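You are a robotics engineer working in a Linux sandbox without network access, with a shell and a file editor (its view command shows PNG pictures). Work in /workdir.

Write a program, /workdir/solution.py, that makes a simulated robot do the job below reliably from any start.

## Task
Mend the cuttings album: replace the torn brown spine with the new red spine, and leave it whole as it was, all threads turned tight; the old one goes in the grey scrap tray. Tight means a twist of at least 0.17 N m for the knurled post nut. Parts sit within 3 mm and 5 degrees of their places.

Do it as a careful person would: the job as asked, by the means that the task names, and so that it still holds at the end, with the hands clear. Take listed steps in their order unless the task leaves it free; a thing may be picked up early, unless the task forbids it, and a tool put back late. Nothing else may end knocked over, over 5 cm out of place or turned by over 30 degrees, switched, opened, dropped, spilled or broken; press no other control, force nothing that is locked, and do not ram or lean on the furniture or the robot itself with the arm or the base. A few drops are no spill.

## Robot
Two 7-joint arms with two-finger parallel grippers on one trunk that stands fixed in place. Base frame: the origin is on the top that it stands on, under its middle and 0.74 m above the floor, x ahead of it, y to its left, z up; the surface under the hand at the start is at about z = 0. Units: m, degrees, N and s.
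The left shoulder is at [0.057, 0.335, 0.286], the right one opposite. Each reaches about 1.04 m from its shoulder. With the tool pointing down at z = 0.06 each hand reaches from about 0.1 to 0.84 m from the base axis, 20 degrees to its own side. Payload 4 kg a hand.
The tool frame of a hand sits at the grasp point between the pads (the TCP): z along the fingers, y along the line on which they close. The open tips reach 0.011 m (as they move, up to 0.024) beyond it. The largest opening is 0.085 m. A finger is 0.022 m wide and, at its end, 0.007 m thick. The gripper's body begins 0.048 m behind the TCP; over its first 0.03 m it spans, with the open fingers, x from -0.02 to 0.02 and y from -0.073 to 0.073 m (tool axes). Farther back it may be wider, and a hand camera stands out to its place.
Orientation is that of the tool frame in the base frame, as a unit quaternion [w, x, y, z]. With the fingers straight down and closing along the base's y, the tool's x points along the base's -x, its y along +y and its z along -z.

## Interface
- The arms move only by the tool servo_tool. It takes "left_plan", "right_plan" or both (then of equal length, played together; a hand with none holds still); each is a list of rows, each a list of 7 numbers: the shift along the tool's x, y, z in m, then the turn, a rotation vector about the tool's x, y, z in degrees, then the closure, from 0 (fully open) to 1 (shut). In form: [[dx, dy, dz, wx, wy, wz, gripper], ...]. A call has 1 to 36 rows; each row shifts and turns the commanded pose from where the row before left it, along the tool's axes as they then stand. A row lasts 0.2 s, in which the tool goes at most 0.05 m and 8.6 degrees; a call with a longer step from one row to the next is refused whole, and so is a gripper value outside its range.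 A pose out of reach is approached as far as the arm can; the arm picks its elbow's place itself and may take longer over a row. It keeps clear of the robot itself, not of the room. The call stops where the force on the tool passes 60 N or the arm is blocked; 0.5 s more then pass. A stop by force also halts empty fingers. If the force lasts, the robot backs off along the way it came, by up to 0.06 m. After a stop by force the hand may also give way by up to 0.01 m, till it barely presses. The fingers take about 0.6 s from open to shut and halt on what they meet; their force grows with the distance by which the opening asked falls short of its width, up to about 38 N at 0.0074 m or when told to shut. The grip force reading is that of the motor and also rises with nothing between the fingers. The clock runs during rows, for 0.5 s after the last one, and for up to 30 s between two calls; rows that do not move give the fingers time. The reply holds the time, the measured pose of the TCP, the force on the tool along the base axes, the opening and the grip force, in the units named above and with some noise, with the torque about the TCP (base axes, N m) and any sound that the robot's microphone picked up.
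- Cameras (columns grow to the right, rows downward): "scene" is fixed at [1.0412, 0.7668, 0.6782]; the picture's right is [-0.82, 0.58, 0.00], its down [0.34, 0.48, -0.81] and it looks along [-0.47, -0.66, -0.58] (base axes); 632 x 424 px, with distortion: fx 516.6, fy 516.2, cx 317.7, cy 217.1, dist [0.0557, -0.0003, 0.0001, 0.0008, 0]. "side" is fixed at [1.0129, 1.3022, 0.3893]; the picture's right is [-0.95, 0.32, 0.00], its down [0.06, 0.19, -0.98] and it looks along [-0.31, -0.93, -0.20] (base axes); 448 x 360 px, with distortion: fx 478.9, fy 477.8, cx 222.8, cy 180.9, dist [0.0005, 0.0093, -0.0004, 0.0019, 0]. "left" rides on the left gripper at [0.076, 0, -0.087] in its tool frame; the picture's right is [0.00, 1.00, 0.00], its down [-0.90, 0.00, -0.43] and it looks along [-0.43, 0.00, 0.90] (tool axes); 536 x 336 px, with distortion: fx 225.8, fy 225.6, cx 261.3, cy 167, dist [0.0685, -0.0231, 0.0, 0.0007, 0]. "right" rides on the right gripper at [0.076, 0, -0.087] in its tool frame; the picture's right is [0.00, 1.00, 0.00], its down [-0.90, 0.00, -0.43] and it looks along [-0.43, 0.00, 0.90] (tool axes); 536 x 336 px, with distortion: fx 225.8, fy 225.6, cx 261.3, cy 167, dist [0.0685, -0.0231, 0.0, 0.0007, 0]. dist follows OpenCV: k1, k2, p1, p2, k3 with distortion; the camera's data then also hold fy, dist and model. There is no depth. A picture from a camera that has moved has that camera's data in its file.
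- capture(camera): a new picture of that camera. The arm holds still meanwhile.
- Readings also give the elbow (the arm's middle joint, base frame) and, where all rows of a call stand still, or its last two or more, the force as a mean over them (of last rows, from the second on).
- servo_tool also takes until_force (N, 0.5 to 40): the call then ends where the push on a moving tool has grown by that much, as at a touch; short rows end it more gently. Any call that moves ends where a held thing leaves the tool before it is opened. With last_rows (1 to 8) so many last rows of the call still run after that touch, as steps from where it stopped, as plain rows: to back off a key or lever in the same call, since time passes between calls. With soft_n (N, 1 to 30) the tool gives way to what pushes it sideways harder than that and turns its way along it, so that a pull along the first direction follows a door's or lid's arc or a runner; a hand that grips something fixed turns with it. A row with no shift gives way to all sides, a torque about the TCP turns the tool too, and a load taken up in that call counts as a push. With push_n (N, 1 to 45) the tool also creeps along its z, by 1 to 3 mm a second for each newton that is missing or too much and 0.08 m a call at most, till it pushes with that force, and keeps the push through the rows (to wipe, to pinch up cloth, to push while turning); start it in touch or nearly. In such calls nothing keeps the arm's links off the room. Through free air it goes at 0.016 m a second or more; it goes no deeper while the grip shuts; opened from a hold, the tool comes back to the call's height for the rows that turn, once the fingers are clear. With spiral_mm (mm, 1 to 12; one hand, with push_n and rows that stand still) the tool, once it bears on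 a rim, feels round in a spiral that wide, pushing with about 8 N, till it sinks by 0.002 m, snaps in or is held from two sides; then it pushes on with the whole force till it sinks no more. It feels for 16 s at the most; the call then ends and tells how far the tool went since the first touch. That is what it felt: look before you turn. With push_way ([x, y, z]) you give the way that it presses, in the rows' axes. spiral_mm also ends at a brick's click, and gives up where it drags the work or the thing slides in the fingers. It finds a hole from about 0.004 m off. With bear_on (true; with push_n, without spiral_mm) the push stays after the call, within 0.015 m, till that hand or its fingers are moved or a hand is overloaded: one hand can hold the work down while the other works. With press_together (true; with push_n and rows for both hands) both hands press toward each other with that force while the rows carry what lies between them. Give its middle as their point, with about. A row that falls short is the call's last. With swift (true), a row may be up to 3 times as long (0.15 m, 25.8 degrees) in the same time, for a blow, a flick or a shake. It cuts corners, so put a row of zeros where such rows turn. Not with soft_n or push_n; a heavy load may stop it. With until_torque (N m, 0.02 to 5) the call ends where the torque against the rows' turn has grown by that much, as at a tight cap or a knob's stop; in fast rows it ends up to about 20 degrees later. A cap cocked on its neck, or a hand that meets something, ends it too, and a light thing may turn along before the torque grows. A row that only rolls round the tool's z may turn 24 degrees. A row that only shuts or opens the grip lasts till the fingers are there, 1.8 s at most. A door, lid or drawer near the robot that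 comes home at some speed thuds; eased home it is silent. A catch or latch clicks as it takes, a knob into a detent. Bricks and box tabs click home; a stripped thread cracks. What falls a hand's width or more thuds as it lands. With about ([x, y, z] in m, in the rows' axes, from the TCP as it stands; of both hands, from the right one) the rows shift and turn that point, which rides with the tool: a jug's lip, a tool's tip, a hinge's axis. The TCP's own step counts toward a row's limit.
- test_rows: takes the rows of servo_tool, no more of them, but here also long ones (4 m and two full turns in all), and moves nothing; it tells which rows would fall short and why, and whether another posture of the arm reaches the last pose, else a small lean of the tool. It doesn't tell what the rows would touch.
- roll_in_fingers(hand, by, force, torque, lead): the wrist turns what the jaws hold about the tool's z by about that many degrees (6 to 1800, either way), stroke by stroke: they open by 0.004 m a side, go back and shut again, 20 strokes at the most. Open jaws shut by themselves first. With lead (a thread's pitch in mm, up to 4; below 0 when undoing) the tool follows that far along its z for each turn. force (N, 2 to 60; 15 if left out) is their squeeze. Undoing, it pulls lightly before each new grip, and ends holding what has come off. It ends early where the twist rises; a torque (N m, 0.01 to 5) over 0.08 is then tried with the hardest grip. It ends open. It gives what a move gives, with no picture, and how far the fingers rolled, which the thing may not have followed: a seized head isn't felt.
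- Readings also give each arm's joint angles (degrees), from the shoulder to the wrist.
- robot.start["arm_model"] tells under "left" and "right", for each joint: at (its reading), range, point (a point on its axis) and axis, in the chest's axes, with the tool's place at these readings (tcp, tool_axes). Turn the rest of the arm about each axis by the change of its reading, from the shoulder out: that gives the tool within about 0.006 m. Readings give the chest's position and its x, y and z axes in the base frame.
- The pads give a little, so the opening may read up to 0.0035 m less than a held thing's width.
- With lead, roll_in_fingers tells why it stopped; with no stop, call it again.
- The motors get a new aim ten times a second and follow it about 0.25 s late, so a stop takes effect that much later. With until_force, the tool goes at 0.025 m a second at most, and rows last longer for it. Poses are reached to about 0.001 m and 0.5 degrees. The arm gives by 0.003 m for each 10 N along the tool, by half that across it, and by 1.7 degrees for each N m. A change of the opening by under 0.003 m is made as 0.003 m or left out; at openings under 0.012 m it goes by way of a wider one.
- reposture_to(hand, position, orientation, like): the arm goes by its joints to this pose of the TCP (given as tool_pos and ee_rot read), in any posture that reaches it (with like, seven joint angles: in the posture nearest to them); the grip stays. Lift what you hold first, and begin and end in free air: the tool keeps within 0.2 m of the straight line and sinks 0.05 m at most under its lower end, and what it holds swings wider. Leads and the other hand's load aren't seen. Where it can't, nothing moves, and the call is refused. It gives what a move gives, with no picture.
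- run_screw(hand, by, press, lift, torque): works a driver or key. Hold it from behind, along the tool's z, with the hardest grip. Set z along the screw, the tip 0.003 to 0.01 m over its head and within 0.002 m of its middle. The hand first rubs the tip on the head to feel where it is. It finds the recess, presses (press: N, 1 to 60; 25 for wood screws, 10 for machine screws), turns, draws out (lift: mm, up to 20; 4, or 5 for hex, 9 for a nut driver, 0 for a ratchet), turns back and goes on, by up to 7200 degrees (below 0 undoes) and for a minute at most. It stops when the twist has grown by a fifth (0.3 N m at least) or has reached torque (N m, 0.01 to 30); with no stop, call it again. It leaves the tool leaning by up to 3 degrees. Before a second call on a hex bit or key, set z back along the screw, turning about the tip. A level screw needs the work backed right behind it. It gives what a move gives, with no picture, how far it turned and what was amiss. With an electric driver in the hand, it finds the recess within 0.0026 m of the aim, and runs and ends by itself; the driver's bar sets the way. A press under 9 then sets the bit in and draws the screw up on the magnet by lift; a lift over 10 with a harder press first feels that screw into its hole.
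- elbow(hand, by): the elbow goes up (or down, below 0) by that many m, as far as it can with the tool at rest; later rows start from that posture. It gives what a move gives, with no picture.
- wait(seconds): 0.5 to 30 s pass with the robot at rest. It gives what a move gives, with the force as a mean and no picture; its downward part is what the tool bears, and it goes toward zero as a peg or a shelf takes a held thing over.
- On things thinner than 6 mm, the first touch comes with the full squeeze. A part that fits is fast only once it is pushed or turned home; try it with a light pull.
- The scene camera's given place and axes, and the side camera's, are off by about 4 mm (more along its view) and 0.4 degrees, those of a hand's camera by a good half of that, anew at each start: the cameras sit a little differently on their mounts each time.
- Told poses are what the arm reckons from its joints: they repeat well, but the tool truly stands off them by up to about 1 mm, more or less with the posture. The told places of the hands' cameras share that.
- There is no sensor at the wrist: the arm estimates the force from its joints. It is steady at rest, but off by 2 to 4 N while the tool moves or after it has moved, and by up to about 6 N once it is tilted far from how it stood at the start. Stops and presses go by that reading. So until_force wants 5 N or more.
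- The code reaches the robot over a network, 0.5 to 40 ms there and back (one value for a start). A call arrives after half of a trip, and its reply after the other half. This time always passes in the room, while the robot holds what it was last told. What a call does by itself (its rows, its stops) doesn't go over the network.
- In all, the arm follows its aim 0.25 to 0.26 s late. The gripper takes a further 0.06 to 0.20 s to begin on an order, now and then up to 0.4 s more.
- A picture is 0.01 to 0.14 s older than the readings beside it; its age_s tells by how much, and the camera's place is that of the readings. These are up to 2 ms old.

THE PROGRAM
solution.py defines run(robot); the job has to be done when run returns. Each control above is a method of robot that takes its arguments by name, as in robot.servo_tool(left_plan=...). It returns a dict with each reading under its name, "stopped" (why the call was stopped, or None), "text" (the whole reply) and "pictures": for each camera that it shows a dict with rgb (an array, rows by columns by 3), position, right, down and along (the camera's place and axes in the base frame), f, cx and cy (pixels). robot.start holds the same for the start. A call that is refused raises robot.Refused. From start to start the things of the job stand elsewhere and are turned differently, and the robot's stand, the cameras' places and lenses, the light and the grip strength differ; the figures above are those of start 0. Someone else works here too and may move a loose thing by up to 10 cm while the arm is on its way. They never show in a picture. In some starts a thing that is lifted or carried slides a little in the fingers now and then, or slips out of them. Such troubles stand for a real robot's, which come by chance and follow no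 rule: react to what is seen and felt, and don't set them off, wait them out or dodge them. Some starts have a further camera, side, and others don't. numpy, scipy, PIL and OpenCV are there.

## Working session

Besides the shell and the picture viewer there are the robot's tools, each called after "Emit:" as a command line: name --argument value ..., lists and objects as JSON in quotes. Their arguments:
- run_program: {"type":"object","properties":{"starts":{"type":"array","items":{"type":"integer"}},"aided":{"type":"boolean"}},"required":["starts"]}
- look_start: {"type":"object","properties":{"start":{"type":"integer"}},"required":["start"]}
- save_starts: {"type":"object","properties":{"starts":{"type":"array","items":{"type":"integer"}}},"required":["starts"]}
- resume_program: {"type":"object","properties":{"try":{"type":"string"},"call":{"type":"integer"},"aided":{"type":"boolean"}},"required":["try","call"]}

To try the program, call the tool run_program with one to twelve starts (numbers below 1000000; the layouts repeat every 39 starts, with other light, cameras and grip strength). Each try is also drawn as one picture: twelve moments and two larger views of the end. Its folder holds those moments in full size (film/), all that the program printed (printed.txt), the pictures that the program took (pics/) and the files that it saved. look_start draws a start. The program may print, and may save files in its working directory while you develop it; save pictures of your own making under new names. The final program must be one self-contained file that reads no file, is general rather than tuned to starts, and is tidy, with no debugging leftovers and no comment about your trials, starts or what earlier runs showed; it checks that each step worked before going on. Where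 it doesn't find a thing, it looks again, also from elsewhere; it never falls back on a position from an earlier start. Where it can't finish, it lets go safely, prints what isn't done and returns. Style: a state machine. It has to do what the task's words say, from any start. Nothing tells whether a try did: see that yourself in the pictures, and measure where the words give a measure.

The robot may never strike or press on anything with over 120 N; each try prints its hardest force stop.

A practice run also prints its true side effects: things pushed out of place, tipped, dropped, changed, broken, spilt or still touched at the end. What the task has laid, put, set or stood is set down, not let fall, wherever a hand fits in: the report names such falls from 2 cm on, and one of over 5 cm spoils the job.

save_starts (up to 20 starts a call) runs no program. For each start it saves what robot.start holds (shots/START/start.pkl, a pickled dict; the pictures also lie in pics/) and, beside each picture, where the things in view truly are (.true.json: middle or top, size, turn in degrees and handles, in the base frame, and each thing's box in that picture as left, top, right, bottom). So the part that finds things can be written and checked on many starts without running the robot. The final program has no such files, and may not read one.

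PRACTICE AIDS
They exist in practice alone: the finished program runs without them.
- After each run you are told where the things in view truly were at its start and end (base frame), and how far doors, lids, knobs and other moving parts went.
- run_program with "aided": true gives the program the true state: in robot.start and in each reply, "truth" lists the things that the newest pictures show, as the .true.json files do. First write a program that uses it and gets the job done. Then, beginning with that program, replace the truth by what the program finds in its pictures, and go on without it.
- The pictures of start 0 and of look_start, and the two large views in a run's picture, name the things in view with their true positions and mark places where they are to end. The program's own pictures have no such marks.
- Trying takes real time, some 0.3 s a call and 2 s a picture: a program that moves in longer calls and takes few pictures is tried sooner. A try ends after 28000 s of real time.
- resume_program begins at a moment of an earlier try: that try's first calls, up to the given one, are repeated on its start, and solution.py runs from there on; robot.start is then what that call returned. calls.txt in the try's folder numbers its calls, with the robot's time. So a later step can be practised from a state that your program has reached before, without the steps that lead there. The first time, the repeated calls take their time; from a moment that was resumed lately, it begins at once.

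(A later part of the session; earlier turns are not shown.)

```bash
cd /workdir && wc -l src/*.py && cat src/a_geom.py src/b_arm.py src/c_view.py
```

```text
   82 src/a_geom.py
  235 src/b_arm.py
  103 src/c_view.py
  131 src/d_shape.py
  157 src/e_fit.py
  266 src/f_things.py
  323 src/g_hands.py
  183 src/h_job.py
 1480 total
"""Mend the cuttings album: swap the torn brown spine for the new red one."""
import collections
import contextlib
import enum
import itertools
import typing

import cv2
import numpy as np
from scipy.spatial.transform import Rotation

X, Y, Z = np.eye(3)


# ---------------------------------------------------------------- geometry

def turn(vector):
    """Rotation matrix of a rotation vector in degrees."""
    return cv2.Rodrigues(np.radians(np.asarray(vector, float)))[0]


def turn_of(matrix):
    """Rotation vector, in degrees, of a rotation matrix."""
    return Rotation.from_matrix(matrix).as_rotvec(degrees=True)


def frame(position=(0, 0, 0), rotation=np.eye(3)):
    pose = np.eye(4)
    pose[:3, :3], pose[:3, 3] = rotation, position
    return pose


def shift(x=0.0, y=0.0, z=0.0):
    return frame((x, y, z))


def spin(axis, degrees):
    return frame(rotation=turn(axis * degrees))


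def inverse(pose):
    return frame(-pose[:3, :3].T @ pose[:3, 3], pose[:3, :3].T)


def apply(pose, points):
    return np.asarray(points, float) @ pose[:3, :3].T + pose[:3, 3]


def heading(pose):
    return np.degrees(np.arctan2(pose[1, 0], pose[0, 0]))


def tilt(pose):
    return np.degrees(np.arccos(np.clip(pose[2, 2], -1, 1)))


def wrap(degrees):
    return (degrees + 180.0) % 360.0 - 180.0


def gap(a, b):
    """Distance in m and angle in degrees between two poses."""
    return np.linalg.norm(a[:3, 3] - b[:3, 3]), np.linalg.norm(turn_of(a[:3, :3].T @ b[:3, :3]))


def at_height(pose, z):
    return shift(z=z - pose[2, 3]) @ pose


def swivelled(pose, degrees):
    """The pose turned on the spot about the vertical."""
    return frame(pose[:3, 3], turn(degrees * Z) @ pose[:3, :3])


def unit(vector):
    return vector / np.linalg.norm(vector, axis=-1, keepdims=True)


class Trouble(Exception):
    """A step did not go as planned."""


# ---------------------------------------------------------------- arms

FULL_OPENING = 0.085
FINGERS_DOWN = frame(rotation=np.diag([-1.0, 1.0, -1.0]))
WRIST = np.array([0, 0, -0.3095])
HAND = np.array([(0, 0, 0), (0.076, 0, -0.087), WRIST])  # the TCP, the camera and the wrist
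STRAIGHT, LONGEST, SHORTEST = 0.76, 0.724, 0.27  # from shoulder to wrist: stretched out, and the workable range
HIGH = 0.33  # tool height that clears everything on the table
TIPPING = 0.23  # tool height at which a held spine can be swung end over end
IDLE = {"left": (0.36, 0.50, HIGH), "right": (0.30, -0.28, HIGH)}  # a wall stands close on the right


def tip_reach(opening):
    """How far the finger tips stand beyond the TCP at this opening."""
    return float(np.interp(opening, [0, .015, .025, .033, .044, .055, .07, .085],
                           [.0243, .0245, .0241, .0234, .0222, .0203, .0165, .0111]))


def plumb(tool):
    """The tool's pose with the fingers straight down."""
    return shift(*tool[:3, 3]) @ spin(Z, heading(tool) + 180) @ FINGERS_DOWN


def path_between(a, b, yaw, step):
    """Poses on the straight way from a to b, turning by yaw about the vertical."""
    bend = turn_of(a[:3, :3].T @ turn(-yaw * Z) @ b[:3, :3])
    way = b[:3, 3] - a[:3, 3]
    count = int(max(np.linalg.norm(way) / step, (abs(yaw) + np.linalg.norm(bend)) / 7.5)) + 1
    return [frame(a[:3, 3] + way * t, turn(yaw * t * Z) @ a[:3, :3] @ turn(bend * t))
            for t in np.arange(1, count + 1) / count]


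class Arm:
    """One arm with its camera, moved by absolute poses of its tool."""

    def __init__(self, cell, side):
        self.cell, self.side = cell, side
        start = cell.readings
        chest = frame(start["chest position"], np.array(start["chest axes"]).T)
        model = start["arm_model"][side]
        joints = apply(chest, model["point"])
        self.base_sense = np.sign(model["axis"][0][2])
        self.wrist_sense = np.sign(np.dot(model["axis"][6], model["tool_axes"][2]))
        self.shoulder = np.r_[joints[0, :2], joints[1, 2]]
        self.other_base = self.shoulder[:2] * [1, -1]
        self.other_hand = next(place[:2] for name, place in IDLE.items() if name != side)
        view = View(start["pictures"][side])
        self.lever, self.wood = (view.told[:3, 3] - self.pose[:3, 3]) @ view.told[:3, :3], view.wood
        self.mount, self.asked, self.load, self.dead_ends = np.eye(4), FULL_OPENING, None, []

    def reading(self, name):
        return self.cell.readings[f"{self.side}_{name}"]

    @property
    def pose(self):
        w, x, y, z = self.reading("ee_rot")
        return frame(self.reading("tool_pos"), Rotation.from_quat([x, y, z, w]).as_matrix())

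    @property
    def opening(self):
        return self.reading("grip_width")

    @property
    def holding(self):
        return self.load is not None and self.opening > max(self.load.hold.width - 0.006, self.load.hold.width / 2)

    def look(self):
        view = View(self.cell.picture(self.side), self.mount, self.wood)
        view.told[:3, 3] = self.pose[:3, 3] + view.told[:3, :3] @ self.lever
        return view.hide(self.pose, finger_hulls(self.opening))

    def azimuth(self, pose):
        x, y, _ = apply(pose, WRIST) - self.shoulder
        return np.degrees(np.arctan2(y, x))

    def twist(self, pose):
        """The angle of the last joint with the tool at this pose and the elbow up."""
        return wrap(self.azimuth(pose) - heading(pose))

    def upright(self, position, twist):
        pose = shift(*position) @ FINGERS_DOWN
        return pose @ spin(Z, twist - self.twist(pose))

    def nearer(self, pose):
        """The pose, drawn in towards the shoulder as far as is needed to reach it."""
        way = apply(pose, WRIST) - self.shoulder
        return shift(*way[:2] * min(0.0, np.sqrt(LONGEST ** 2 - way[2] ** 2) / np.hypot(*way[:2]) - 1)) @ pose

    def strain(self, pose):
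        """How awkward a pose is: nothing where it is easy, tens where it is out of reach."""
        hand, twist = apply(pose, HAND), abs(self.twist(pose))
        way = hand[2] - self.shoulder
        stretch, inward = np.linalg.norm(way), -pose[:2, 2] @ unit(way[:2])
        dip = np.arccos(min(1.0, stretch / STRAIGHT)) - np.arcsin(way[2] / stretch)  # of the forearm
        bend = np.degrees(np.arccos(np.r_[unit(way[:2]) * np.cos(dip), -np.sin(dip)] @ pose[:3, 2]))  # of the wrist
        excess = [40 * (stretch - 0.70), 2000 * (stretch - LONGEST), 40 * (0.32 - stretch), 2000 * (SHORTEST - stretch),
                  (twist - 120) / 20, twist - 155, bend + 25 * inward - 104, (20 - bend) / 3,
                  200 * (0.19 - np.linalg.norm(hand[2, :2] - self.other_hand)),
                  *60 * (0.17 - np.linalg.norm(hand[:, :2] - self.other_base, axis=1)),
                  *60 * (0.12 - np.linalg.norm(hand[:, :2], axis=1)),
                  *(8 - 70 * np.abs(hand - dead_end).max() for dead_end in self.dead_ends)]
        return np.maximum(excess, 0).sum()

    def play(self, poses, **options):
        """Run through poses. Only a guarded move may end early; returns whether it did."""
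        for first in range(0, len(poses), 36):
            leg, rows = [self.pose, *poses[first:first + 36]], []
            for a, b in zip(leg, leg[1:]):
                change = inverse(a) @ b
                rows.append([*change[:3, 3], *turn_of(change[:3, :3]), 1 - self.asked / FULL_OPENING])
            stopped = self.cell.call("servo_tool", **{f"{self.side}_plan": np.round(rows, 6).tolist()}, **options)["stopped"]
            if self.load and not self.holding:
                raise Trouble(f"the {self.load.name} slipped out of the fingers")
            if stopped and options:
                return True
            if stopped or np.any(np.greater(gap(self.pose, leg[-1]), (0.02, 10))):
                self.dead_ends.append(apply(leg[-1], HAND))
                raise Trouble(f"the {self.side} arm did not get through: {stopped or 'it fell short'}")
        return False

    def move(self, goal, step=0.04, **options):
        return self.play(path_between(self.pose, goal, wrap(heading(goal) - heading(self.pose)), step), **options)

    def settle(self, goal):
        """Move to a pose and correct until the readings agree with it."""
        for _ in range(4):
            distance, angle = gap(self.pose, goal)
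            if distance < 0.0003 and angle < 0.12:
                return
            self.move(goal, 0.02)
        if gap(self.pose, goal)[0] > 0.003:
            raise Trouble(f"the {self.side} arm does not reach")

    def feel(self, goal, force=6.0):
        """Move gently until something resists; returns how far above the goal the tool stands."""
        self.move(goal, 0.002, until_force=force)
        return self.pose[2, 3] - goal[2, 3]

    @property
    def wound(self):
        """The present twist, counted on beyond half a turn."""
        joint = self.wrist_sense * self.reading("joint angles")[6]
        return joint + wrap(self.twist(self.pose) - joint)

    def raise_elbow(self):
        """Turning the tool swings the elbow out to the side; bring it back over the arm's line."""
        line = unit(apply(self.pose, WRIST) - self.shoulder)
        side, elbow = unit(np.cross(Z, line)), self.reading("elbow") - self.shoulder
        if abs(elbow @ side) > max(0.04, 0.3 * elbow @ np.cross(line, side)) and abs(self.wound) < 165:
            self.cell.call("elbow", hand=self.side, by=0.3)

    def swing(self, goal):
        """Move through free air, turning the way round that the wrist allows."""
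        distance, angle = gap(self.pose, goal)
        if distance > 0.001 or angle > 0.5:
            yaw = wrap(self.azimuth(goal) - self.azimuth(self.pose)) + self.wound - self.twist(goal)
            poses = [self.nearer(pose) for pose in path_between(self.pose, goal, yaw, 0.035)]
            for leg in np.array_split(poses, int(abs(yaw) / 42) + 1):
                self.play(leg)
                self.raise_elbow()

    def travel(self, goal, level=0.0):
        """Up, across and down; a steeply leaning tool goes across upright and higher."""
        steep = max(tilt(pose @ FINGERS_DOWN) for pose in (self.pose, goal)) > 38 and gap(self.pose, goal)[1] > 20
        level = max(level, self.pose[2, 3], goal[2, 3], steep * TIPPING)
        first, last = (self.nearer(at_height(pose, level)) for pose in (self.pose, goal))
        if level > self.pose[2, 3] + 0.002:
            self.move(first)
        if steep:
            self.swing(self.nearer(plumb(first)))
            self.cross(self.nearer(plumb(last)))
        self.cross(last)
        self.swing(goal)

    def cross(self, last):
        """Go across at one height, round the other arm's base and with most of the turn left to the end."""
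        first = self.pose
        if abs(self.wound) > 150:
            first = swivelled(first, self.wound - np.clip(self.wound, -140, 140))
            self.swing(first)
        start, way = first[:2, 3], last[:2, 3] - first[:2, 3]
        if np.linalg.norm(way) > 0.15:
            via = start + np.clip((self.other_base - start) @ way / (way @ way), 0.3, 0.7) * way - self.other_base
            detour = max(1.0, 0.19 / np.linalg.norm(via))
            if detour > 1 or abs(wrap(heading(last) - heading(first))) > 30 or self.strain(last) > 1 or self.strain(first) > 1:
                via = shift(*self.other_base + via * detour - start) @ first
                self.swing(swivelled(via, self.azimuth(via) - self.azimuth(first)))
        self.swing(last)

    def grip(self, opening):
        if abs(opening - self.asked) > 0.001:
            self.asked = np.clip(opening, 0, FULL_OPENING)
            self.play([self.pose])

    def roll(self, degrees, **options):
        """Turn what is between the fingers; returns how far they rolled and why they stopped."""
        reply = self.cell.call("roll_in_fingers", hand=self.side, by=degrees, **options)
        self.asked = self.opening
        return reply["fingers rolled"], reply["stopped"] or ""

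    def untangle(self):
        """An arm with its shoulder or its wrist bent backwards soon runs out of turn; put it the usual way round."""
        shoulder, *_, forearm, wrist, _ = self.reading("joint angles")
        if abs(wrap(self.base_sense * shoulder - self.azimuth(self.pose))) < 65 and wrist > 0 and abs(forearm) < 100:
            return
        with contextlib.suppress(Trouble):
            self.move(at_height(self.pose, HIGH))
        goal = self.upright(self.pose[:3, 3], np.clip(self.wound, -120, 120))
        joints = [self.base_sense * self.azimuth(goal), 20, 0, 90, 0, 70, self.wrist_sense * self.twist(goal)]
        self.cell.call("reposture_to", hand=self.side, position=goal[:3, 3].tolist(), like=np.round(joints).tolist(),
                       orientation=np.roll(Rotation.from_matrix(goal[:3, :3]).as_quat(), 1).tolist())

    def park(self):
        self.travel(self.upright(IDLE[self.side], np.clip(self.wound, -120, 120)))


class Cell:
    """The robot with its latest readings."""

    def __init__(self, robot):
        self.robot, self.readings = robot, dict(robot.start)
        self.arms = [Arm(self, side) for side in ("left", "right")]

    def call(self, name, **arguments):
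        try:
            reply = getattr(self.robot, name)(**arguments)
        except self.robot.Refused as refusal:
            raise Trouble(f"{name} was refused: {refusal}") from refusal
        self.readings.update({key: value for key, value in reply.items() if key.startswith(("left_", "right_", "clock"))})
        return reply

    def picture(self, camera):
        return self.call("capture", camera=camera)["pictures"][camera]


# ---------------------------------------------------------------- pictures

def ramp(value, zero, one):
    return np.clip((value - zero) / (one - zero), 0, 1)


def tones(rgb):
    """Each pixel's warmth, yellowness and brightness, on logarithmic scales."""
    red, green, blue = np.moveaxis(np.log(cv2.GaussianBlur(rgb, (0, 0), 0.7) + 8), -1, 0)
    return np.array([red - green, green - blue, green])


def wood_tone(rgb):
    """The tones of the table's wood, in a picture that shows plenty of it."""
    warm, yellow, level = all_tones = tones(rgb)
    wood = (warm > 0.06) & (warm < 0.4) & (yellow > 0.1) & (yellow < 0.65) & (level > 4.3) & (rgb[..., 0] < 250)
    if wood.mean() < 0.03:
        return np.array([0.2, 0.33, 5.0])
    wood &= np.abs(warm - np.percentile(warm[wood], 70)) < 0.07  # paper in warm light is less warm than this
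    wood &= level >= np.percentile(level[wood], 40)
    return np.median(all_tones[:, wood], 1) - [0.01, 0.02, 0]


def materials(rgb, wood):
    """How well each pixel fits each material, judged against the tones of the table's wood."""
    warm, yellow, level = tones(rgb) - wood[:, None, None]
    colourless = ramp(warm, -0.03, -0.08) * ramp(warm, -0.34, -0.27)
    glare = ramp(rgb[..., 0], 244, 252)  # with red clipped, only the yellowness tells brass from paper
    maps = {
        "green": ramp(warm, -0.22, -0.32) * ramp(yellow, -0.2, -0.05),
        "pale": np.maximum(colourless * ramp(yellow, 0.2, 0.05) * ramp(level, -1.2, -0.8), glare * ramp(yellow, -0.11, -0.17)),
        "grey": np.maximum(colourless * ramp(yellow, -0.1, -0.2) * ramp(level, 0.0, -0.3), ramp(level, -1.7, -2.1)),
        "brass": np.maximum(ramp(warm - 0.33 * yellow, -0.025, -0.07) * ramp(warm, -0.14, -0.08) * ramp(yellow, -0.1, 0.0)
                            * ramp(level, -1.7, -1.3), glare * ramp(warm, -0.03, -0.08) * ramp(yellow, -0.1, -0.04)),
        "brown": ramp(warm - 0.2 * yellow, 0.04, 0.08) * ramp(warm - yellow, 0.35, 0.2) * ramp(level, -1.9, -1.5),
        "red": ramp(warm - yellow, 0.3, 0.5) * ramp(warm, 0.1, 0.25),
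    }
    maps["cover"] = np.maximum(maps["green"], ramp(level, -0.6, -0.9) * ramp(warm, 0.0, -0.08))
    maps["torn"] = np.maximum(maps["brown"], 0.5 * maps["pale"])
    return {name: value.astype(np.float32) for name, value in maps.items()}


def finger_hulls(opening):
    """Corner points of the two fingers, their links and the palm, in the tool frame."""
    half, tip = opening / 2, tip_reach(opening)
    pad = [(half, tip), (half + 0.008, tip), (half, tip - 0.04), (half + 0.012, tip - 0.04)]
    link = [(half, tip - 0.038), (half + 0.013, tip - 0.034), (half + 0.036, tip - 0.05), (0.07, -0.065),
            (min(half, 0.024), -0.065)]
    palm = list(itertools.product((0, 0.03), (-0.056, -0.065)))
    return [[(x, side * y, z) for y, z in outline for x in (-width, width)]
            for outline, width in ((pad, 0.0115), (link, 0.015), (palm, 0.02)) for side in (1, -1)]


class View:
    """One picture with its camera; mount corrects the camera's told place, and wood its colour cast."""

    def __init__(self, picture, mount=np.eye(4), wood=None):
        self.rgb = np.asarray(picture["rgb"], np.float32)
        axes = np.c_[picture["right"], picture["down"], picture["along"]]
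        self.told, self.mount = frame(picture["position"], turn(turn_of(axes))), mount
        self.focal = np.array([picture["f"], picture.get("fy", picture["f"])])
        self.centre = np.array([picture["cx"], picture["cy"]]) - 0.5
        self.dist = np.asarray(picture.get("dist", np.zeros(5)), float)
        self.size = np.array(self.rgb.shape[1::-1])
        self.hidden = np.zeros(self.rgb.shape[:2], np.uint8)
        self.wood = wood_tone(self.rgb) if wood is None else wood
        self.materials = materials(self.rgb, self.wood)

    @property
    def pose(self):
        return self.told @ self.mount

    def hide(self, pose, hulls):
        for hull in hulls:
            outline = cv2.convexHull(self.project(apply(pose, hull)).round().astype(np.int32))
            cv2.fillConvexPoly(self.hidden, outline, 1)
            cv2.polylines(self.hidden, [outline], True, 1, 5)
        return self

    def project(self, points):
        """Pixels of base-frame points; those behind the camera land far outside."""
        local = apply(inverse(self.pose), points)
        depth = np.maximum(local[..., 2], 1e-3)
        x, y = local[..., 0] / depth, local[..., 1] / depth
        r2 = np.minimum(x * x + y * y, 2.5)
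        k1, k2, p1, p2, k3 = self.dist
        scale = 1 + r2 * (k1 + r2 * (k2 + r2 * k3))
        bent = np.stack([x * scale + 2 * p1 * x * y + p2 * (r2 + 2 * x * x),
                         y * scale + 2 * p2 * x * y + p1 * (r2 + 2 * y * y)], -1)
        return np.where(local[..., 2:] > 0.005, bent * self.focal + self.centre, -1e4)

    def shows(self, pixels, border=2):
        inside = np.all((pixels >= border) & (pixels <= self.size - 1 - border), -1)
        column, row = np.moveaxis(np.clip(pixels, 0, self.size - 1).round().astype(int), -1, 0)
        return inside & (self.hidden[row, column] == 0)

    def sample(self, pixels, material=None):
        """Colours, or the fit to a material, at a two-dimensional array of pixels."""
        grid = np.clip(pixels, -10, 2000).astype(np.float32)
        return cv2.remap(self.materials[material] if material else self.rgb, grid[..., 0], grid[..., 1],
                         cv2.INTER_LINEAR, borderMode=cv2.BORDER_REPLICATE)
```

```bash
cd /workdir && cat src/d_shape.py src/e_fit.py src/f_things.py
```

```text
# ---------------------------------------------------------------- shapes

POST_X, POST_TOP, COVER_TOP = 0.075, 0.060, 0.032


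class Hold(typing.NamedTuple):
    """What the fingers take of a part that lies one way up.

    top is the middle of its top, with z upwards; height is how high the whole part then stands.
    """

    top: np.ndarray
    width: float
    depth: float
    height: float

    def span(self, roll):
        """The opening at which fingers meet the part if they stand so many degrees out of square to it."""
        return (self.width + 0.004 * np.sin(np.radians(roll))) / np.cos(np.radians(roll))

    def grasp(self, flip=0, lean=0, along=0.0, roll=0.0):
        """The tool's pose in the part's frame, the finger tips just short of the full depth."""
        span, depth = self.span(roll), self.depth - 0.001 - 0.011 * np.sin(np.radians(abs(lean)))
        return (self.top @ shift(y=self.width / 2) @ spin(X, roll) @ shift(0, -span / 2, -depth) @ spin(Z, flip)
                @ shift(along) @ spin(Y, lean) @ shift(z=tip_reach(span)) @ FINGERS_DOWN)


class Shape:
    """Points on the edges of a thing, and the boxes that it fills, in its own frame.

    x runs along the spine and y towards the album's fore-edge. The origin of a part is on its top face
    between the holes; that of the album and the tray is on the table. blur is how many pixels an edge may be off.
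    """

    def __init__(self, material, length, width, middle=0.0, thickness=0.0, height=None, blur=1):
        self.material, self.length, self.width, self.middle = material, length, width, middle
        self.thickness, self.height, self.blur = thickness, height or thickness, blur
        self.centre = np.array([0, middle, -self.height / 2])
        self.holds = [Hold(shift(y=middle), width, thickness, self.height)]
        self.points, self.tangents, self.outward = (np.zeros((0, 3)) for _ in range(3))
        self.faces, self.inside, self.kinds, self.boxes = np.zeros((0, 2, 3)), np.zeros(0, "U8"), np.zeros(0, "U8"), []

    def add(self, points, tangents, outward, faces=(0, 0), material=None, kind="side"):
        """Edge points. With two faces an edge counts on the outline only, without them wherever it shows."""
        def each(value):
            return np.broadcast_to(value, np.shape(points))
        self.points = np.r_[self.points, points]
        self.tangents = np.r_[self.tangents, each(tangents)]
        self.outward = np.r_[self.outward, each(outward)]
        self.faces = np.r_[self.faces, np.stack([each(face) for face in faces], 1)]
        self.inside = np.r_[self.inside, [material or self.material] * len(points)]
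        self.kinds = np.r_[self.kinds, [kind] * len(points)]
        return self

    def line(self, a, b, outward, spacing=0.003, **options):
        a, b = np.array(a, float), np.array(b, float)
        count = int(np.ceil(np.linalg.norm(b - a) / spacing))
        return self.add(a + np.outer((np.arange(count) + 0.5) / count, b - a), unit(b - a), outward, **options)

    def prism(self, section, length):
        """The outline of a (y, z) section, given counter-clockwise, drawn out along x."""
        section = np.c_[np.zeros(len(section)), section]
        for before, corner, after in zip(np.roll(section, 1, 0), section, np.roll(section, -1, 0)):
            first, second = unit(np.cross(corner - before, X)), unit(np.cross(after - corner, X))
            if np.cross(first, second)[0] > 0:
                self.line(corner - X * length / 2, corner + X * length / 2, first + second, faces=(first, second))
            for end in (X, -X):
                self.line(corner + end * length / 2, after + end * length / 2, second + end, 0.002,
                          faces=(second, end), kind="across")
        return self

    def slab(self, length, y, z):
        self.boxes.append(((-length / 2, y[0], z[0]), (length / 2, y[1], z[1])))
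        return self.prism([(y[0], z[0]), (y[1], z[0]), (y[1], z[1]), (y[0], z[1])], length)

    def ring(self, centre, radius, count, face=None):
        """The rim of a face, or without one the rim of a hole."""
        angles = np.linspace(0, 2 * np.pi, count, endpoint=False)
        radial = np.c_[np.cos(angles), np.sin(angles), np.zeros(count)]
        points, tangents = centre + radius * radial, np.cross(Z, radial)
        if face is None:
            return self.add(points, tangents, -radial, kind="hole")
        return self.add(points, tangents, radial + face, faces=(radial, face))

    def post_holes(self):
        for x, z in itertools.product((POST_X, -POST_X), (0, -self.thickness)):
            self.ring(np.array([x, 0, z]), 0.0036, 20)
        return self

    def patch(self, x, y, z, material):
        for end, sign in zip((0, 1), (-1, 1)):
            self.line((x[0], y[end], z), (x[1], y[end], z), sign * Y, 0.002, material=material)
            self.line((x[end], y[0], z), (x[end], y[1], z), sign * X, 0.002, material=material, kind="across")
        return self


def flat_part(material, length, width, thickness):
    return Shape(material, length, width, 0, thickness).slab(length, (-width / 2, width / 2), (-thickness, 0)).post_holes()


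def spine_part(material):
    shape = Shape(material, 0.24, 0.044, -0.002, 0.008, 0.034).post_holes()
    shape.prism([(-0.024, -0.034), (-0.020, -0.034), (-0.020, -0.008), (0.020, -0.008), (0.020, 0), (-0.024, 0)], 0.24)
    shape.boxes = [((-0.12, -0.024, -0.008), (0.12, 0.020, 0)), ((-0.12, -0.024, -0.034), (0.12, -0.020, 0))]
    shape.holds += [Hold(shift(0, -0.022, -0.034) @ spin(X, 180), 0.004, 0.024, 0.034),  # on its back
                    Hold(shift(0, 0.020, -0.004) @ spin(X, -90), 0.008, 0.024, 0.044),  # on its wall
                    Hold(shift(0, -0.024, -0.017) @ spin(X, 90), 0.034, 0.012, 0.044)]  # with its wall on top
    if material == "red":
        for x, side in itertools.product((0.053, -0.053), (1, -1)):
            shape.line((x + side * 0.0013, -0.021, 0), (x + side * 0.0013, 0.017, 0), -side * X, 0.002, kind="across")
    return shape


def album_block():
    """Two boards with the leaves between them, and the label."""
    shape = Shape("cover", 0.24, 0.13, 0.086).patch((-0.0503, 0.0503), (0.0607, 0.1112), COVER_TOP, "pale")
    for board in ((0.001, 0.003), (0.029, 0.0312)):
        shape.slab(0.2397, (-0.019, 0.1508), board)
    shape.boxes.append(((-0.118, -0.019, 0), (0.118, 0.149, 0.03)))
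    return shape


ALBUM = album_block()
TRAY = Shape("grey", 0.29, 0.095, blur=3).slab(0.287, (-0.046, 0.046), (0.003, 0.03))
NUT = Shape("brass", 0.025, 0.025, 0, 0.01).ring(-0.0013 * Z, 0.0121, 48, Z).ring(-0.0092 * Z, 0.0121, 48, -Z)
NUT.ring(0, 0.0034, 20).boxes.append(((-0.011, -0.011, -0.01), (0.011, 0.011, 0)))
BAR = flat_part("brass", 0.21, 0.018, 0.008)
STRIP = flat_part("pale", 0.22, 0.026, 0.006)
BROWN_SPINE, RED_SPINE = spine_part("torn"), spine_part("red")


# ---------------------------------------------------------------- measuring

def behind(points, eye, shape, pose):
    """Which points the boxes of a shape hide from the eye."""
    start, ends = apply(inverse(pose), eye), apply(inverse(pose), points)
    hidden = np.zeros(len(points), bool)
    for low, high in shape.boxes:
        cuts = (np.array([low, high])[:, None] + [[[2e-4]], [[-2e-4]]] - start) / (ends - start + 1e-12)
        enter, leave = cuts.min(0).max(1), cuts.max(0).min(1)
        hidden |= (enter < leave) & (enter < 1) & (leave > 0)
    return hidden


class Trace:
    """The edges of a shape that a view should show, and how strongly it shows one beside each."""

    def __init__(self, view, shape, pose, reach, others=()):
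        eye, rotation = view.pose[:3, 3], pose[:3, :3]
        points = apply(pose, shape.points)
        facing = np.einsum("nfk,nk->nf", shape.faces @ rotation.T, eye - points)
        keep = (facing.prod(1) <= 0) & view.shows(view.project(points), 4)
        for other, where in [(shape, pose), *others]:
            keep[keep] = ~behind(points[keep], eye, other, where)
        self.points, self.kinds = points[keep], shape.kinds[keep]
        self.pixels = view.project(self.points)
        slopes = np.stack([view.project(self.points + 1e-4 * axis) - self.pixels for axis in np.eye(3)], -1) / 1e-4
        along, out = (np.einsum("nik,nk->ni", slopes, way[keep] @ rotation.T) for way in (shape.tangents, shape.outward))
        self.normals = unit(along[:, ::-1] * [1, -1] + 1e-9)
        self.normals *= np.where((self.normals * out).sum(1) < 0, -1, 1)[:, None]
        self.gradient = np.einsum("ni,nik->nk", self.normals, slopes)
        self.offsets = np.arange(-2 * reach, 2 * reach + 1) / 2
        self.strength = self.profile(view, shape.inside[keep]) if keep.any() else np.zeros((0, len(self.offsets)))

    def profile(self, view, inside):
        steps = np.arange(2 * self.offsets[0] - 4, 2 * self.offsets[-1] + 5) / 2
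        grid = self.pixels[:, None] + steps[:, None] * self.normals[:, None]
        aside = (self.normals[:, ::-1] * [1, -1])[:, None]
        colour = sum(view.sample(grid + side * aside) for side in (-1, 0, 1)) / 3
        inner, outer = colour[:, 2:-6], colour[:, 6:-2]
        self.contrast = np.linalg.norm(outer - inner, axis=-1)
        fit = np.zeros(grid.shape[:2])
        for material in set(inside):
            fit[inside == material] = view.sample(grid[inside == material], material)
        relative = self.contrast / (0.5 * np.linalg.norm(outer + inner, axis=-1) + 60)
        gate = (0.1 + 0.9 * fit[:, :-8]) * (1 - 0.5 * fit[:, 8:]) * view.shows(grid[:, 4:-4])
        return np.tanh(relative / 0.2) * gate

    def nearest(self):
        """Offset in pixels and strength of the likeliest edge beside each point."""
        left, middle, right = self.contrast[:, :-2], self.contrast[:, 1:-1], self.contrast[:, 2:]
        score = self.strength[:, 1:-1] * (middle >= left) * (middle > right)
        best = np.argmax(score * np.exp(-(self.offsets[1:-1] / self.offsets[-1]) ** 2), 1)
        left, middle, right, score = (value[np.arange(len(best)), best] for value in (left, middle, right, score))
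        fraction = 0.25 * (right - left) / np.maximum(2 * middle - left - right, 1e-6)
        return self.offsets[best + 1] + np.clip(fraction, -0.25, 0.25), score


def support(views, shape, pose, others=()):
    """The share of the shape's edges that the views bear out; sides, cross edges and holes count alike."""
    traces = [Trace(view, shape, pose, shape.blur, others) for view in views]
    found = np.concatenate([ramp(trace.strength[:, 1:-1].max(1), 0.1, 0.4) for trace in traces])
    kinds = np.concatenate([trace.kinds for trace in traces])
    groups = [found[kinds == kind] for kind in set(shape.kinds)]
    weights = [min(1.0, len(group) / 15) for group in groups]
    return sum(weight * group.mean() for weight, group in zip(weights, groups) if weight) / max(sum(weights), 1.5)


def nudge(change):
    return frame(change[:3], turn(np.degrees(change[3:6])))


def in_radians(spread):
    return np.r_[spread[:3], np.radians(spread[3:])]


def fit_edges(views, shape, guess, spread, reaches, others=(), mount_spread=None):
    """The pose near a guess at which the shape's edges lie on those in the views.

    spread is the doubt about the guess: m along, then degrees about, the shape's axes.
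    With mount_spread the views' common camera mount is corrected too.
    """
    doubt = np.r_[in_radians(spread), in_radians(mount_spread or [0] * 6)]
    state, pose, mount = np.zeros(12), guess, views[0].mount
    for reach in reaches:
        rows, misses, weights = [], [], []
        for view in views:
            trace = Trace(view, shape, pose, reach, others)
            if len(trace.points):
                blocks = []
                for body, sign in ((pose, 1), (view.pose, -1)):
                    push = sign * trace.gradient @ body[:3, :3]
                    blocks += [push, np.cross(apply(inverse(body), trace.points), push)]
                miss, weight = trace.nearest()
                rows.append(np.hstack(blocks) * doubt)
                misses.append(miss)
                weights.append(weight)
        if not rows:
            break
        rows, misses, weights = np.vstack(rows), np.concatenate(misses), np.concatenate(weights)
        step = np.zeros(12)
        for scale in np.geomspace(reach, max(0.5, reach / 6), 6):
            weight = weights / (1 + ((misses - rows @ step) / scale) ** 2) ** 2 / max(1.0, scale) ** 2 / 2
            step = np.linalg.solve((rows.T * weight) @ rows + np.eye(12), (rows.T * weight) @ misses - state)
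        state += step
        pose = guess @ nudge(state[:6] * doubt[:6])
        if mount_spread:
            for view in views:
                view.mount = mount @ nudge(state[6:] * doubt[6:])
    return pose


def measure(views, shape, guess, spread, slide=0.0, others=(), reach=12):
    """Fit a shape near a guess, trying places up to slide along its length; returns the pose and its score."""
    pose = fit_edges(views, shape, guess, spread, [reach, reach * 2 // 3, 4], others)
    if slide:
        places = [pose @ shift(x) for x in sorted(np.arange(-slide, slide + 1e-6, 0.001), key=abs)]
        pose = max(places, key=lambda place: support(views, shape, place, others))
    pose = fit_edges(views, shape, pose, spread, [4, 3, 2, 2], others)
    return pose, support(views, shape, pose, others)


def patches(views, shape, material, height, middle, radius, count):
    """Level poses, best first, at which the shape's footprint stands out in its colour."""
    cell = max(shape.width / 14, radius / 150, 0.001)
    cell = min(cell, 0.005)
    half = int((radius + shape.length / 2) / cell) + 8
    steps = np.arange(-half, half + 1) * cell
    ground = np.stack([*np.meshgrid(middle[0] + steps, middle[1] + steps), np.full((len(steps),) * 2, height)], -1)
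    evidence = np.zeros((len(steps), len(steps), 2), np.float32)
    for view in views:
        pixels = view.project(ground)
        evidence += view.shows(pixels)[..., None] * np.dstack([view.sample(pixels, material), np.ones(pixels.shape[:2])])
    evidence /= np.maximum(evidence[..., 1:], 1)
    inner = (np.array([shape.length, shape.width]) / cell).astype(int) | 1
    outer = inner + 2 * max(3, int(min(0.4 * shape.width, 0.03) / cell))
    beyond = np.hypot(*np.meshgrid(steps, steps)) > radius
    found = []
    for yaw in np.arange(0, 180, 3.0) if shape.length > shape.width else [0.0]:
        turned = cv2.warpAffine(evidence, cv2.getRotationMatrix2D((half, half), yaw, 1), evidence.shape[:2])
        within, whole = (cv2.boxFilter(turned, -1, tuple(size.tolist()), normalize=False) for size in (inner, outer))
        around = whole - within
        score = (within[..., 0] / np.maximum(within[..., 1], 0.8 * inner.prod())
                 - 0.7 * around[..., 0] / np.maximum(around[..., 1], 0.3 * (outer.prod() - inner.prod())))
        score[beyond] = -1
        for _ in range(count):
            row, column = np.unravel_index(score.argmax(), score.shape)
< truncated 118 characters >ow])))
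            cv2.rectangle(score, (column, row) - inner // 2, (column, row) + inner // 2, -1, -1)
    best = []
    for score, pose in sorted(found, key=lambda entry: -entry[0]):
        if score > 0.15 and len(best) < count and all(
                np.any(np.abs(apply(inverse(other), pose[:3, 3])[:2]) > np.array([shape.length, shape.width]) * 0.6)
                for other in best):
            best.append(pose)
    return best




# ---------------------------------------------------------------- things

GOOD_FIT = 0.6
CROSS = ((0, 0), (1, 0), (-1, 0), (0, 1), (0, -1))
ON_A_STAND, ON_ITS_EDGES = shift(0, 0.002, 0.041) @ spin(X, 8), shift(0, 0.011, 0.018) @ spin(X, -33)
SPINE_RESTS = [ON_A_STAND, ON_ITS_EDGES, shift(y=-0.002) @ spin(X, 180),
               shift(0, -0.017, 0.024) @ spin(X, 90), shift(0, 0.017, 0.020) @ spin(X, -90)]


class Thing:
    """Something on the table. Its pose rides with its carrier: the album, an arm, or nothing.

    rests are the ways in which it may lie, seen from the middle of its footprint;
    seat and park are its place on the posts and its place while the album is apart.
    """

    def __init__(self, name, shape, rests=None, colour=None, top=None, seat=None, park=None):
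        self.name, self.shape, self.seat, self.park = name, shape, seat, park
        self.rests = rests or [shift(z=shape.height)]
        self.colour, self.top = colour or shape.material, top or shape.height
        self.carrier, self.local, self.where, self.hold = None, None, "unknown", shape.holds[0]

    @property
    def pose(self):
        return self.carrier.pose @ self.local if self.carrier else self.local

    @property
    def footprint(self):
        """The level pose on the table under the thing's middle."""
        return shift(*self.pose[:2, 3]) @ spin(Z, heading(self.pose)) @ shift(y=self.shape.middle)

    @property
    def overturned(self):
        return self.hold is not self.shape.holds[0]

    @property
    def standing(self):
        return self.where == "loose" and abs(self.pose[2, 0]) > 0.9

    @property
    def roll(self):
        """A spine that lies on its two long edges is too steep for the fingers to stand square to it."""
        slope = np.degrees(np.arcsin(np.clip(-self.pose[2, 1], -1, 1)))
        return 0.0 if self.overturned else float(np.interp(slope, [15, 35, 42, 54], [0, 20, 20, 34]))

    def grasp(self, flip, lean, along):
        return self.hold.grasp(flip, lean, along, self.roll)

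    def put(self, pose, carrier=None, where=None):
        self.carrier, self.local = carrier, inverse(carrier.pose) @ pose if carrier else pose
        self.where = where or self.where
        if self.where != "hand":
            upright = pose[2, 2] > (0.47 if pose[2, 1] < 0 else 0.7)
            self.hold = self.shape.holds[0] if upright else max(self.shape.holds, key=lambda hold: (pose @ hold.top)[2, 2])

    def spread(self, along, across, up, lean, yaw):
        """The doubt about a pose, without the ways in which this thing cannot vary."""
        if self.shape is NUT:
            return [along, across, up, lean, lean, 0]
        if self.seat is None:
            return [along, across, 0.0005, 0, 0, yaw]
        return [along, across, up, lean, min(lean, 4), yaw]


class Eyes:
    """Keeps track of where the things are."""

    def __init__(self, cell):
        self.cell, self.arm, self.work_area = cell, None, None
        # Parts that lie on the cover shift the middle of what shows of it.
        rests = [shift(y=y - ALBUM.middle) for y in (0, 0.014, -0.014, 0.028, -0.028, 0.042)]
        self.album = Thing("album", ALBUM, rests, "green", COVER_TOP)
        self.tray = Thing("scrap tray", TRAY, [shift()], top=0.02)
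        self.nuts = [Thing("post nut", NUT, seat=shift(side * POST_X, 0, 0.064), park=shift(side * 0.085, 0.096, 0.042))
                     for side in (1, -1)]
        self.bar = Thing("clamp bar", BAR, seat=shift(z=0.054), park=shift(0, 0.131, 0.040))
        self.strip = Thing("packing strip", STRIP, seat=shift(z=0.046), park=shift(0, 0.062, 0.038))
        # A spine is parked the wrong way round, its flange on the tops of the posts and its wall on the cover.
        perch = shift(0.02, 0, POST_TOP) @ spin(Z, 180) @ spin(X, 4) @ shift(0, -0.007, 0.008)
        self.old, self.new = (Thing(f"{colour} spine", shape, SPINE_RESTS, colour, 0.028, shift(z=0.040), perch)
                              for colour, shape in (("brown", BROWN_SPINE), ("red", RED_SPINE)))
        self.parts = [*self.nuts, self.bar, self.strip, self.old, self.new]
        for part in self.parts[:-1]:
            part.carrier, part.local, part.where = self.album, part.seat, "seat"

    def use(self, arm):
        """Let one arm work, with the other out of its way."""
        if arm is not self.arm:
            next(other for other in self.cell.arms if other is not arm).park()
            self.arm = arm

    def others(self, thing):
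        return [other for other in (self.album, *self.parts) if other is not thing and other.where not in ("unknown", "lost")]

    def fit(self, thing, views, guess, spread, slide=0.0, reach=12):
        others = [(other.shape, guess @ other.local if other.carrier is thing else other.pose) for other in self.others(thing)]
        return measure(views, thing.shape, guess, thing.spread(*spread), slide * (thing.shape is not NUT), others, reach)

    def best_fit(self, thing, views, guesses, *doubt, least=GOOD_FIT, enough=0.9):
        """Fit from one guess after another until one scores enough; returns the best pose, or None."""
        twins = [other.pose for other in self.others(thing) if other.shape is thing.shape]
        best, best_score = None, least
        for guess in guesses:
            pose, score = self.fit(thing, views, guess, *doubt)
            if score > best_score and all(gap(pose, twin)[0] > 0.015 for twin in twins):
                best, best_score = pose, score
            if best_score > enough:
                break
        return best

    def over_album(self, pose):
        x, y, _ = apply(inverse(self.album.pose), pose[:3, 3])
        return abs(x) < 0.125 and -0.03 < y < 0.155

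    def note(self, thing, pose):
        """Record a thing's measured pose, if there is one, and what lying there means."""
        if pose is None:
            return False
        if thing.seat is None:
            thing.put(at_height(pose, 0), None, "loose")
            return True
        seat, is_nut = self.album.pose @ thing.seat, thing.shape is NUT
        x, y, z = apply(inverse(seat), pose[:3, 3])
        if np.hypot(x, y) < (0.004 if is_nut else 0.006) and -0.005 < z < (0.01 if is_nut else 0.004):
            thing.put(seat, self.album, "tight" if thing.where == "tight" else "seat")
        elif self.over_album(pose) and pose[2, 3] > COVER_TOP:
            thing.put(pose, self.album, "park" if gap(self.album.pose @ thing.park, pose)[0] < 0.006 else "loose")
        else:
            ends = apply(inverse(self.tray.pose) @ pose, thing.shape.centre + np.outer([0.5, -0.5], X * thing.shape.length))
            thing.put(pose, None, "tray" if np.all(np.abs(ends) < (0.148, 0.038, 0.033)) else "loose")
        return True

    def track(self, thing, views):
        """Measure a lying thing where it is thought to be; returns whether it is there."""
        doubt = (0.003, 0.003, 0.001, 2, 1.5) if thing.where in ("loose", "tray") else (0.003, 0.003, 0.0005, 0, 1.5)
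        guesses = [thing.pose @ shift(0.005 * x, 0.005 * y) for x, y in CROSS]
        slide = 0.008 * (thing.seat is not None)
        return self.note(thing, self.best_fit(thing, views, guesses, doubt, slide, 9, enough=0.8))

    def track_held(self, part, view):
        """Measure how a part sits in the fingers, where it may have slid or tipped; returns whether it shows."""
        moves = [shift(), shift(z=-0.005), shift(z=0.005)]
        if part.shape is not NUT:
            moves += [spin(Y, pitch) for pitch in (3, -3, 7, -7, 14, -14)]
        if part is self.new and tilt(part.pose) < 10:
            moves.insert(1, shift(y=2 * part.shape.middle) @ spin(Z, 180))
        doubt = (0.004, 0.001, 0.003, 0 if part.shape is NUT else 6 if part.shape.height > 0.02 else 3, 0.7)
        pose = self.best_fit(part, [view], [part.pose @ move for move in moves], doubt, 0.012, 9, least=0.5)
        if pose is not None:
            part.put(pose, part.carrier)
        return pose is not None

    def guesses(self, thing, views, place):
        """Poses near a place at which to try the thing: on the posts, on the table, or wholly or half on something."""
        near = thing.seat is not None and gap(place, self.album.footprint)[0] < 0.25
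        if thing is self.album:
            yield thing.pose
        elif near and thing.where != "unknown":
            seat = self.album.pose @ thing.seat
            yield from (seat, at_height(seat, POST_TOP + thing.shape.thickness), self.album.pose @ thing.park)
        floors = [(0.0, [0])] + [(height, [0]) for height in (COVER_TOP, 0.046, POST_TOP) if near]
        if thing.seat is not None and thing.shape is not NUT:
            floors += [(COVER_TOP, [0])] * (not near) + [(COVER_TOP / 2, [9, -9])]
        for floor, slopes in floors:
            for spot in patches(views, thing.shape, thing.colour, floor + thing.top, place[:2, 3], 0.16, 2):
                away = wrap(heading(place) - heading(spot))
                turns = [away] if thing.shape is NUT else [0, 180] if thing.rests is SPINE_RESTS else [180 * round(away / 180)]
                if floor <= COVER_TOP or self.over_album(spot):
                    for yaw, slope, rest in itertools.product(turns, slopes, thing.rests):
                        yield at_height(spot, floor) @ spin(Z, yaw) @ spin(Y, slope) @ rest

    def identify(self, thing, views, place):
        """Find a thing in close views of a place, however it lies; returns whether it is there."""
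        pose = self.best_fit(thing, views, self.guesses(thing, views, place), (0.01, 0.008, 0.008, 12, 4), 0.024)
        return self.note(thing, pose)

    def examine(self, thing, place, heights=(0.20, 0.14)):
        """Look at a place across and then along the thing; returns whether the thing is there."""
        def viewpoint(arm, height, yaws):
            poses = [at_height(place, height) @ spin(Z, yaw) @ FINGERS_DOWN @ shift(x) for yaw in yaws for x in (0.01, -0.03)]
            return min(poses, key=lambda pose: arm.strain(arm.nearer(pose)))

        self.use(min(self.cell.arms, key=lambda arm: arm.strain(viewpoint(arm, 0.06, (0, 180))) + (arm is not self.arm)))
        views = []
        for height, yaws in zip(heights, ((90, -90), (0, 180))):
            self.arm.travel(self.arm.nearer(viewpoint(self.arm, height, yaws)))
            views.append(self.arm.look())
        return self.identify(thing, views, place)

    def overview(self):
        """Pictures from the fixed camera and from both hands as they stand."""
        return [View(self.cell.picture("scene")), *(arm.look() for arm in self.cell.arms)]

    def sightings(self, thing, views, near, radius):
        """Places near a pose that show the thing's colour and size and are safe to go to, likeliest first."""
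        stands = [np.zeros(2), *(arm.shoulder[:2] for arm in self.cell.arms)]
        spots = patches(views, thing.shape, thing.colour, thing.top, near[:2, 3], radius, 4)
        return [at_height(spot, 0) @ spin(Z, 180 * round(wrap(heading(near) - heading(spot)) / 180)) for spot in spots
                if np.linalg.norm(spot[:2, 3] - stands, axis=1).min() > 0.1
                and (self.work_area is None or np.linalg.norm(spot[:2, 3] - self.work_area) < 0.58)]

    def find(self, thing):
        """Look for a thing where it was last seen, then all round that place from higher up."""
        place = thing.footprint
        for _ in range(3):
            if not self.examine(thing, place):
                break
            if gap(place, thing.footprint)[0] < 0.05:
                return
            place = thing.footprint
        for arm in self.cell.arms:
            arm.park()
        for spot in self.sightings(thing, self.overview(), place, 0.35):
            if self.examine(thing, spot, (HIGH, HIGH)) and self.examine(thing, thing.footprint):
                return
        thing.where = "lost"
        raise Trouble(f"the {thing.name} is nowhere to be seen")

    def follow(self, thing, view):
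        """Keep up with the album or the tray without moving a full hand; returns whether it was measured closely."""
        if self.track(thing, [view]) or self.identify(thing, [view], thing.footprint):
            return True
        spots = self.sightings(thing, self.overview(), thing.footprint, 0.15)
        if not spots:
            raise Trouble(f"the {thing.name} is not where it was")
        thing.put(spots[0] @ thing.rests[0])
        return False

    def confirm(self, part):
        """Look at a part that was laid down; only seeing it elsewhere counts against the touch."""
        views, where = [self.arm.look()], part.where
        if part.carrier:
            self.track(self.album, views)
        if not self.track(part, views) or part.where != where:
            self.examine(part, part.footprint)
        if part.where != where:
            raise Trouble(f"the {part.name} is not where it was laid")

    def calibrate(self, arm):
        """Measure the album, and with it how this arm's camera sits, from four sides."""
        self.use(arm)
        middle = self.album.footprint[:2, 3]
        views, sense = [], np.copysign(1, arm.wound)
        for twist, height in ((115, 0.18), (40, 0.125), (-35, 0.17), (-110, 0.12)):
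            arm.travel(arm.nearer(arm.upright((*middle, height), twist * sense)))
            views.append(arm.look())
        fits = [(0.0, None, None)]
        for spot in patches(views, ALBUM, "green", COVER_TOP, middle, 0.16, 1):
            for yaw in (0, 180):
                self.album.put(at_height(spot, 0) @ spin(Z, yaw) @ self.album.rests[0])
                others = [(other.shape, other.pose) for other in self.others(self.album)]
                for view in views:
                    view.mount = np.eye(4)
                self.album.put(fit_edges(views, ALBUM, self.album.pose, [0.01, 0.01, 0, 0, 0, 3], [12, 12, 8, 4, 3, 2, 2],
                                         others, [0.003, 0.003, 0.004, 0.3, 0.3, 0.3]))
                worst = min(support([view], ALBUM, self.album.pose, others) for view in views)
                bar = self.fit(self.bar, views, self.bar.pose, (0.002, 0.002, 0.001, 0, 0.5), reach=6)[1]
                fits.append((min(worst, bar + 0.25), self.album.pose, views[0].mount))
        score, pose, mount = max(fits, key=lambda fit: fit[0])
        if score:
            self.album.put(pose, where="loose")
        if score < GOOD_FIT:
            raise Trouble("the album does not show clearly")
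        arm.mount = mount
```

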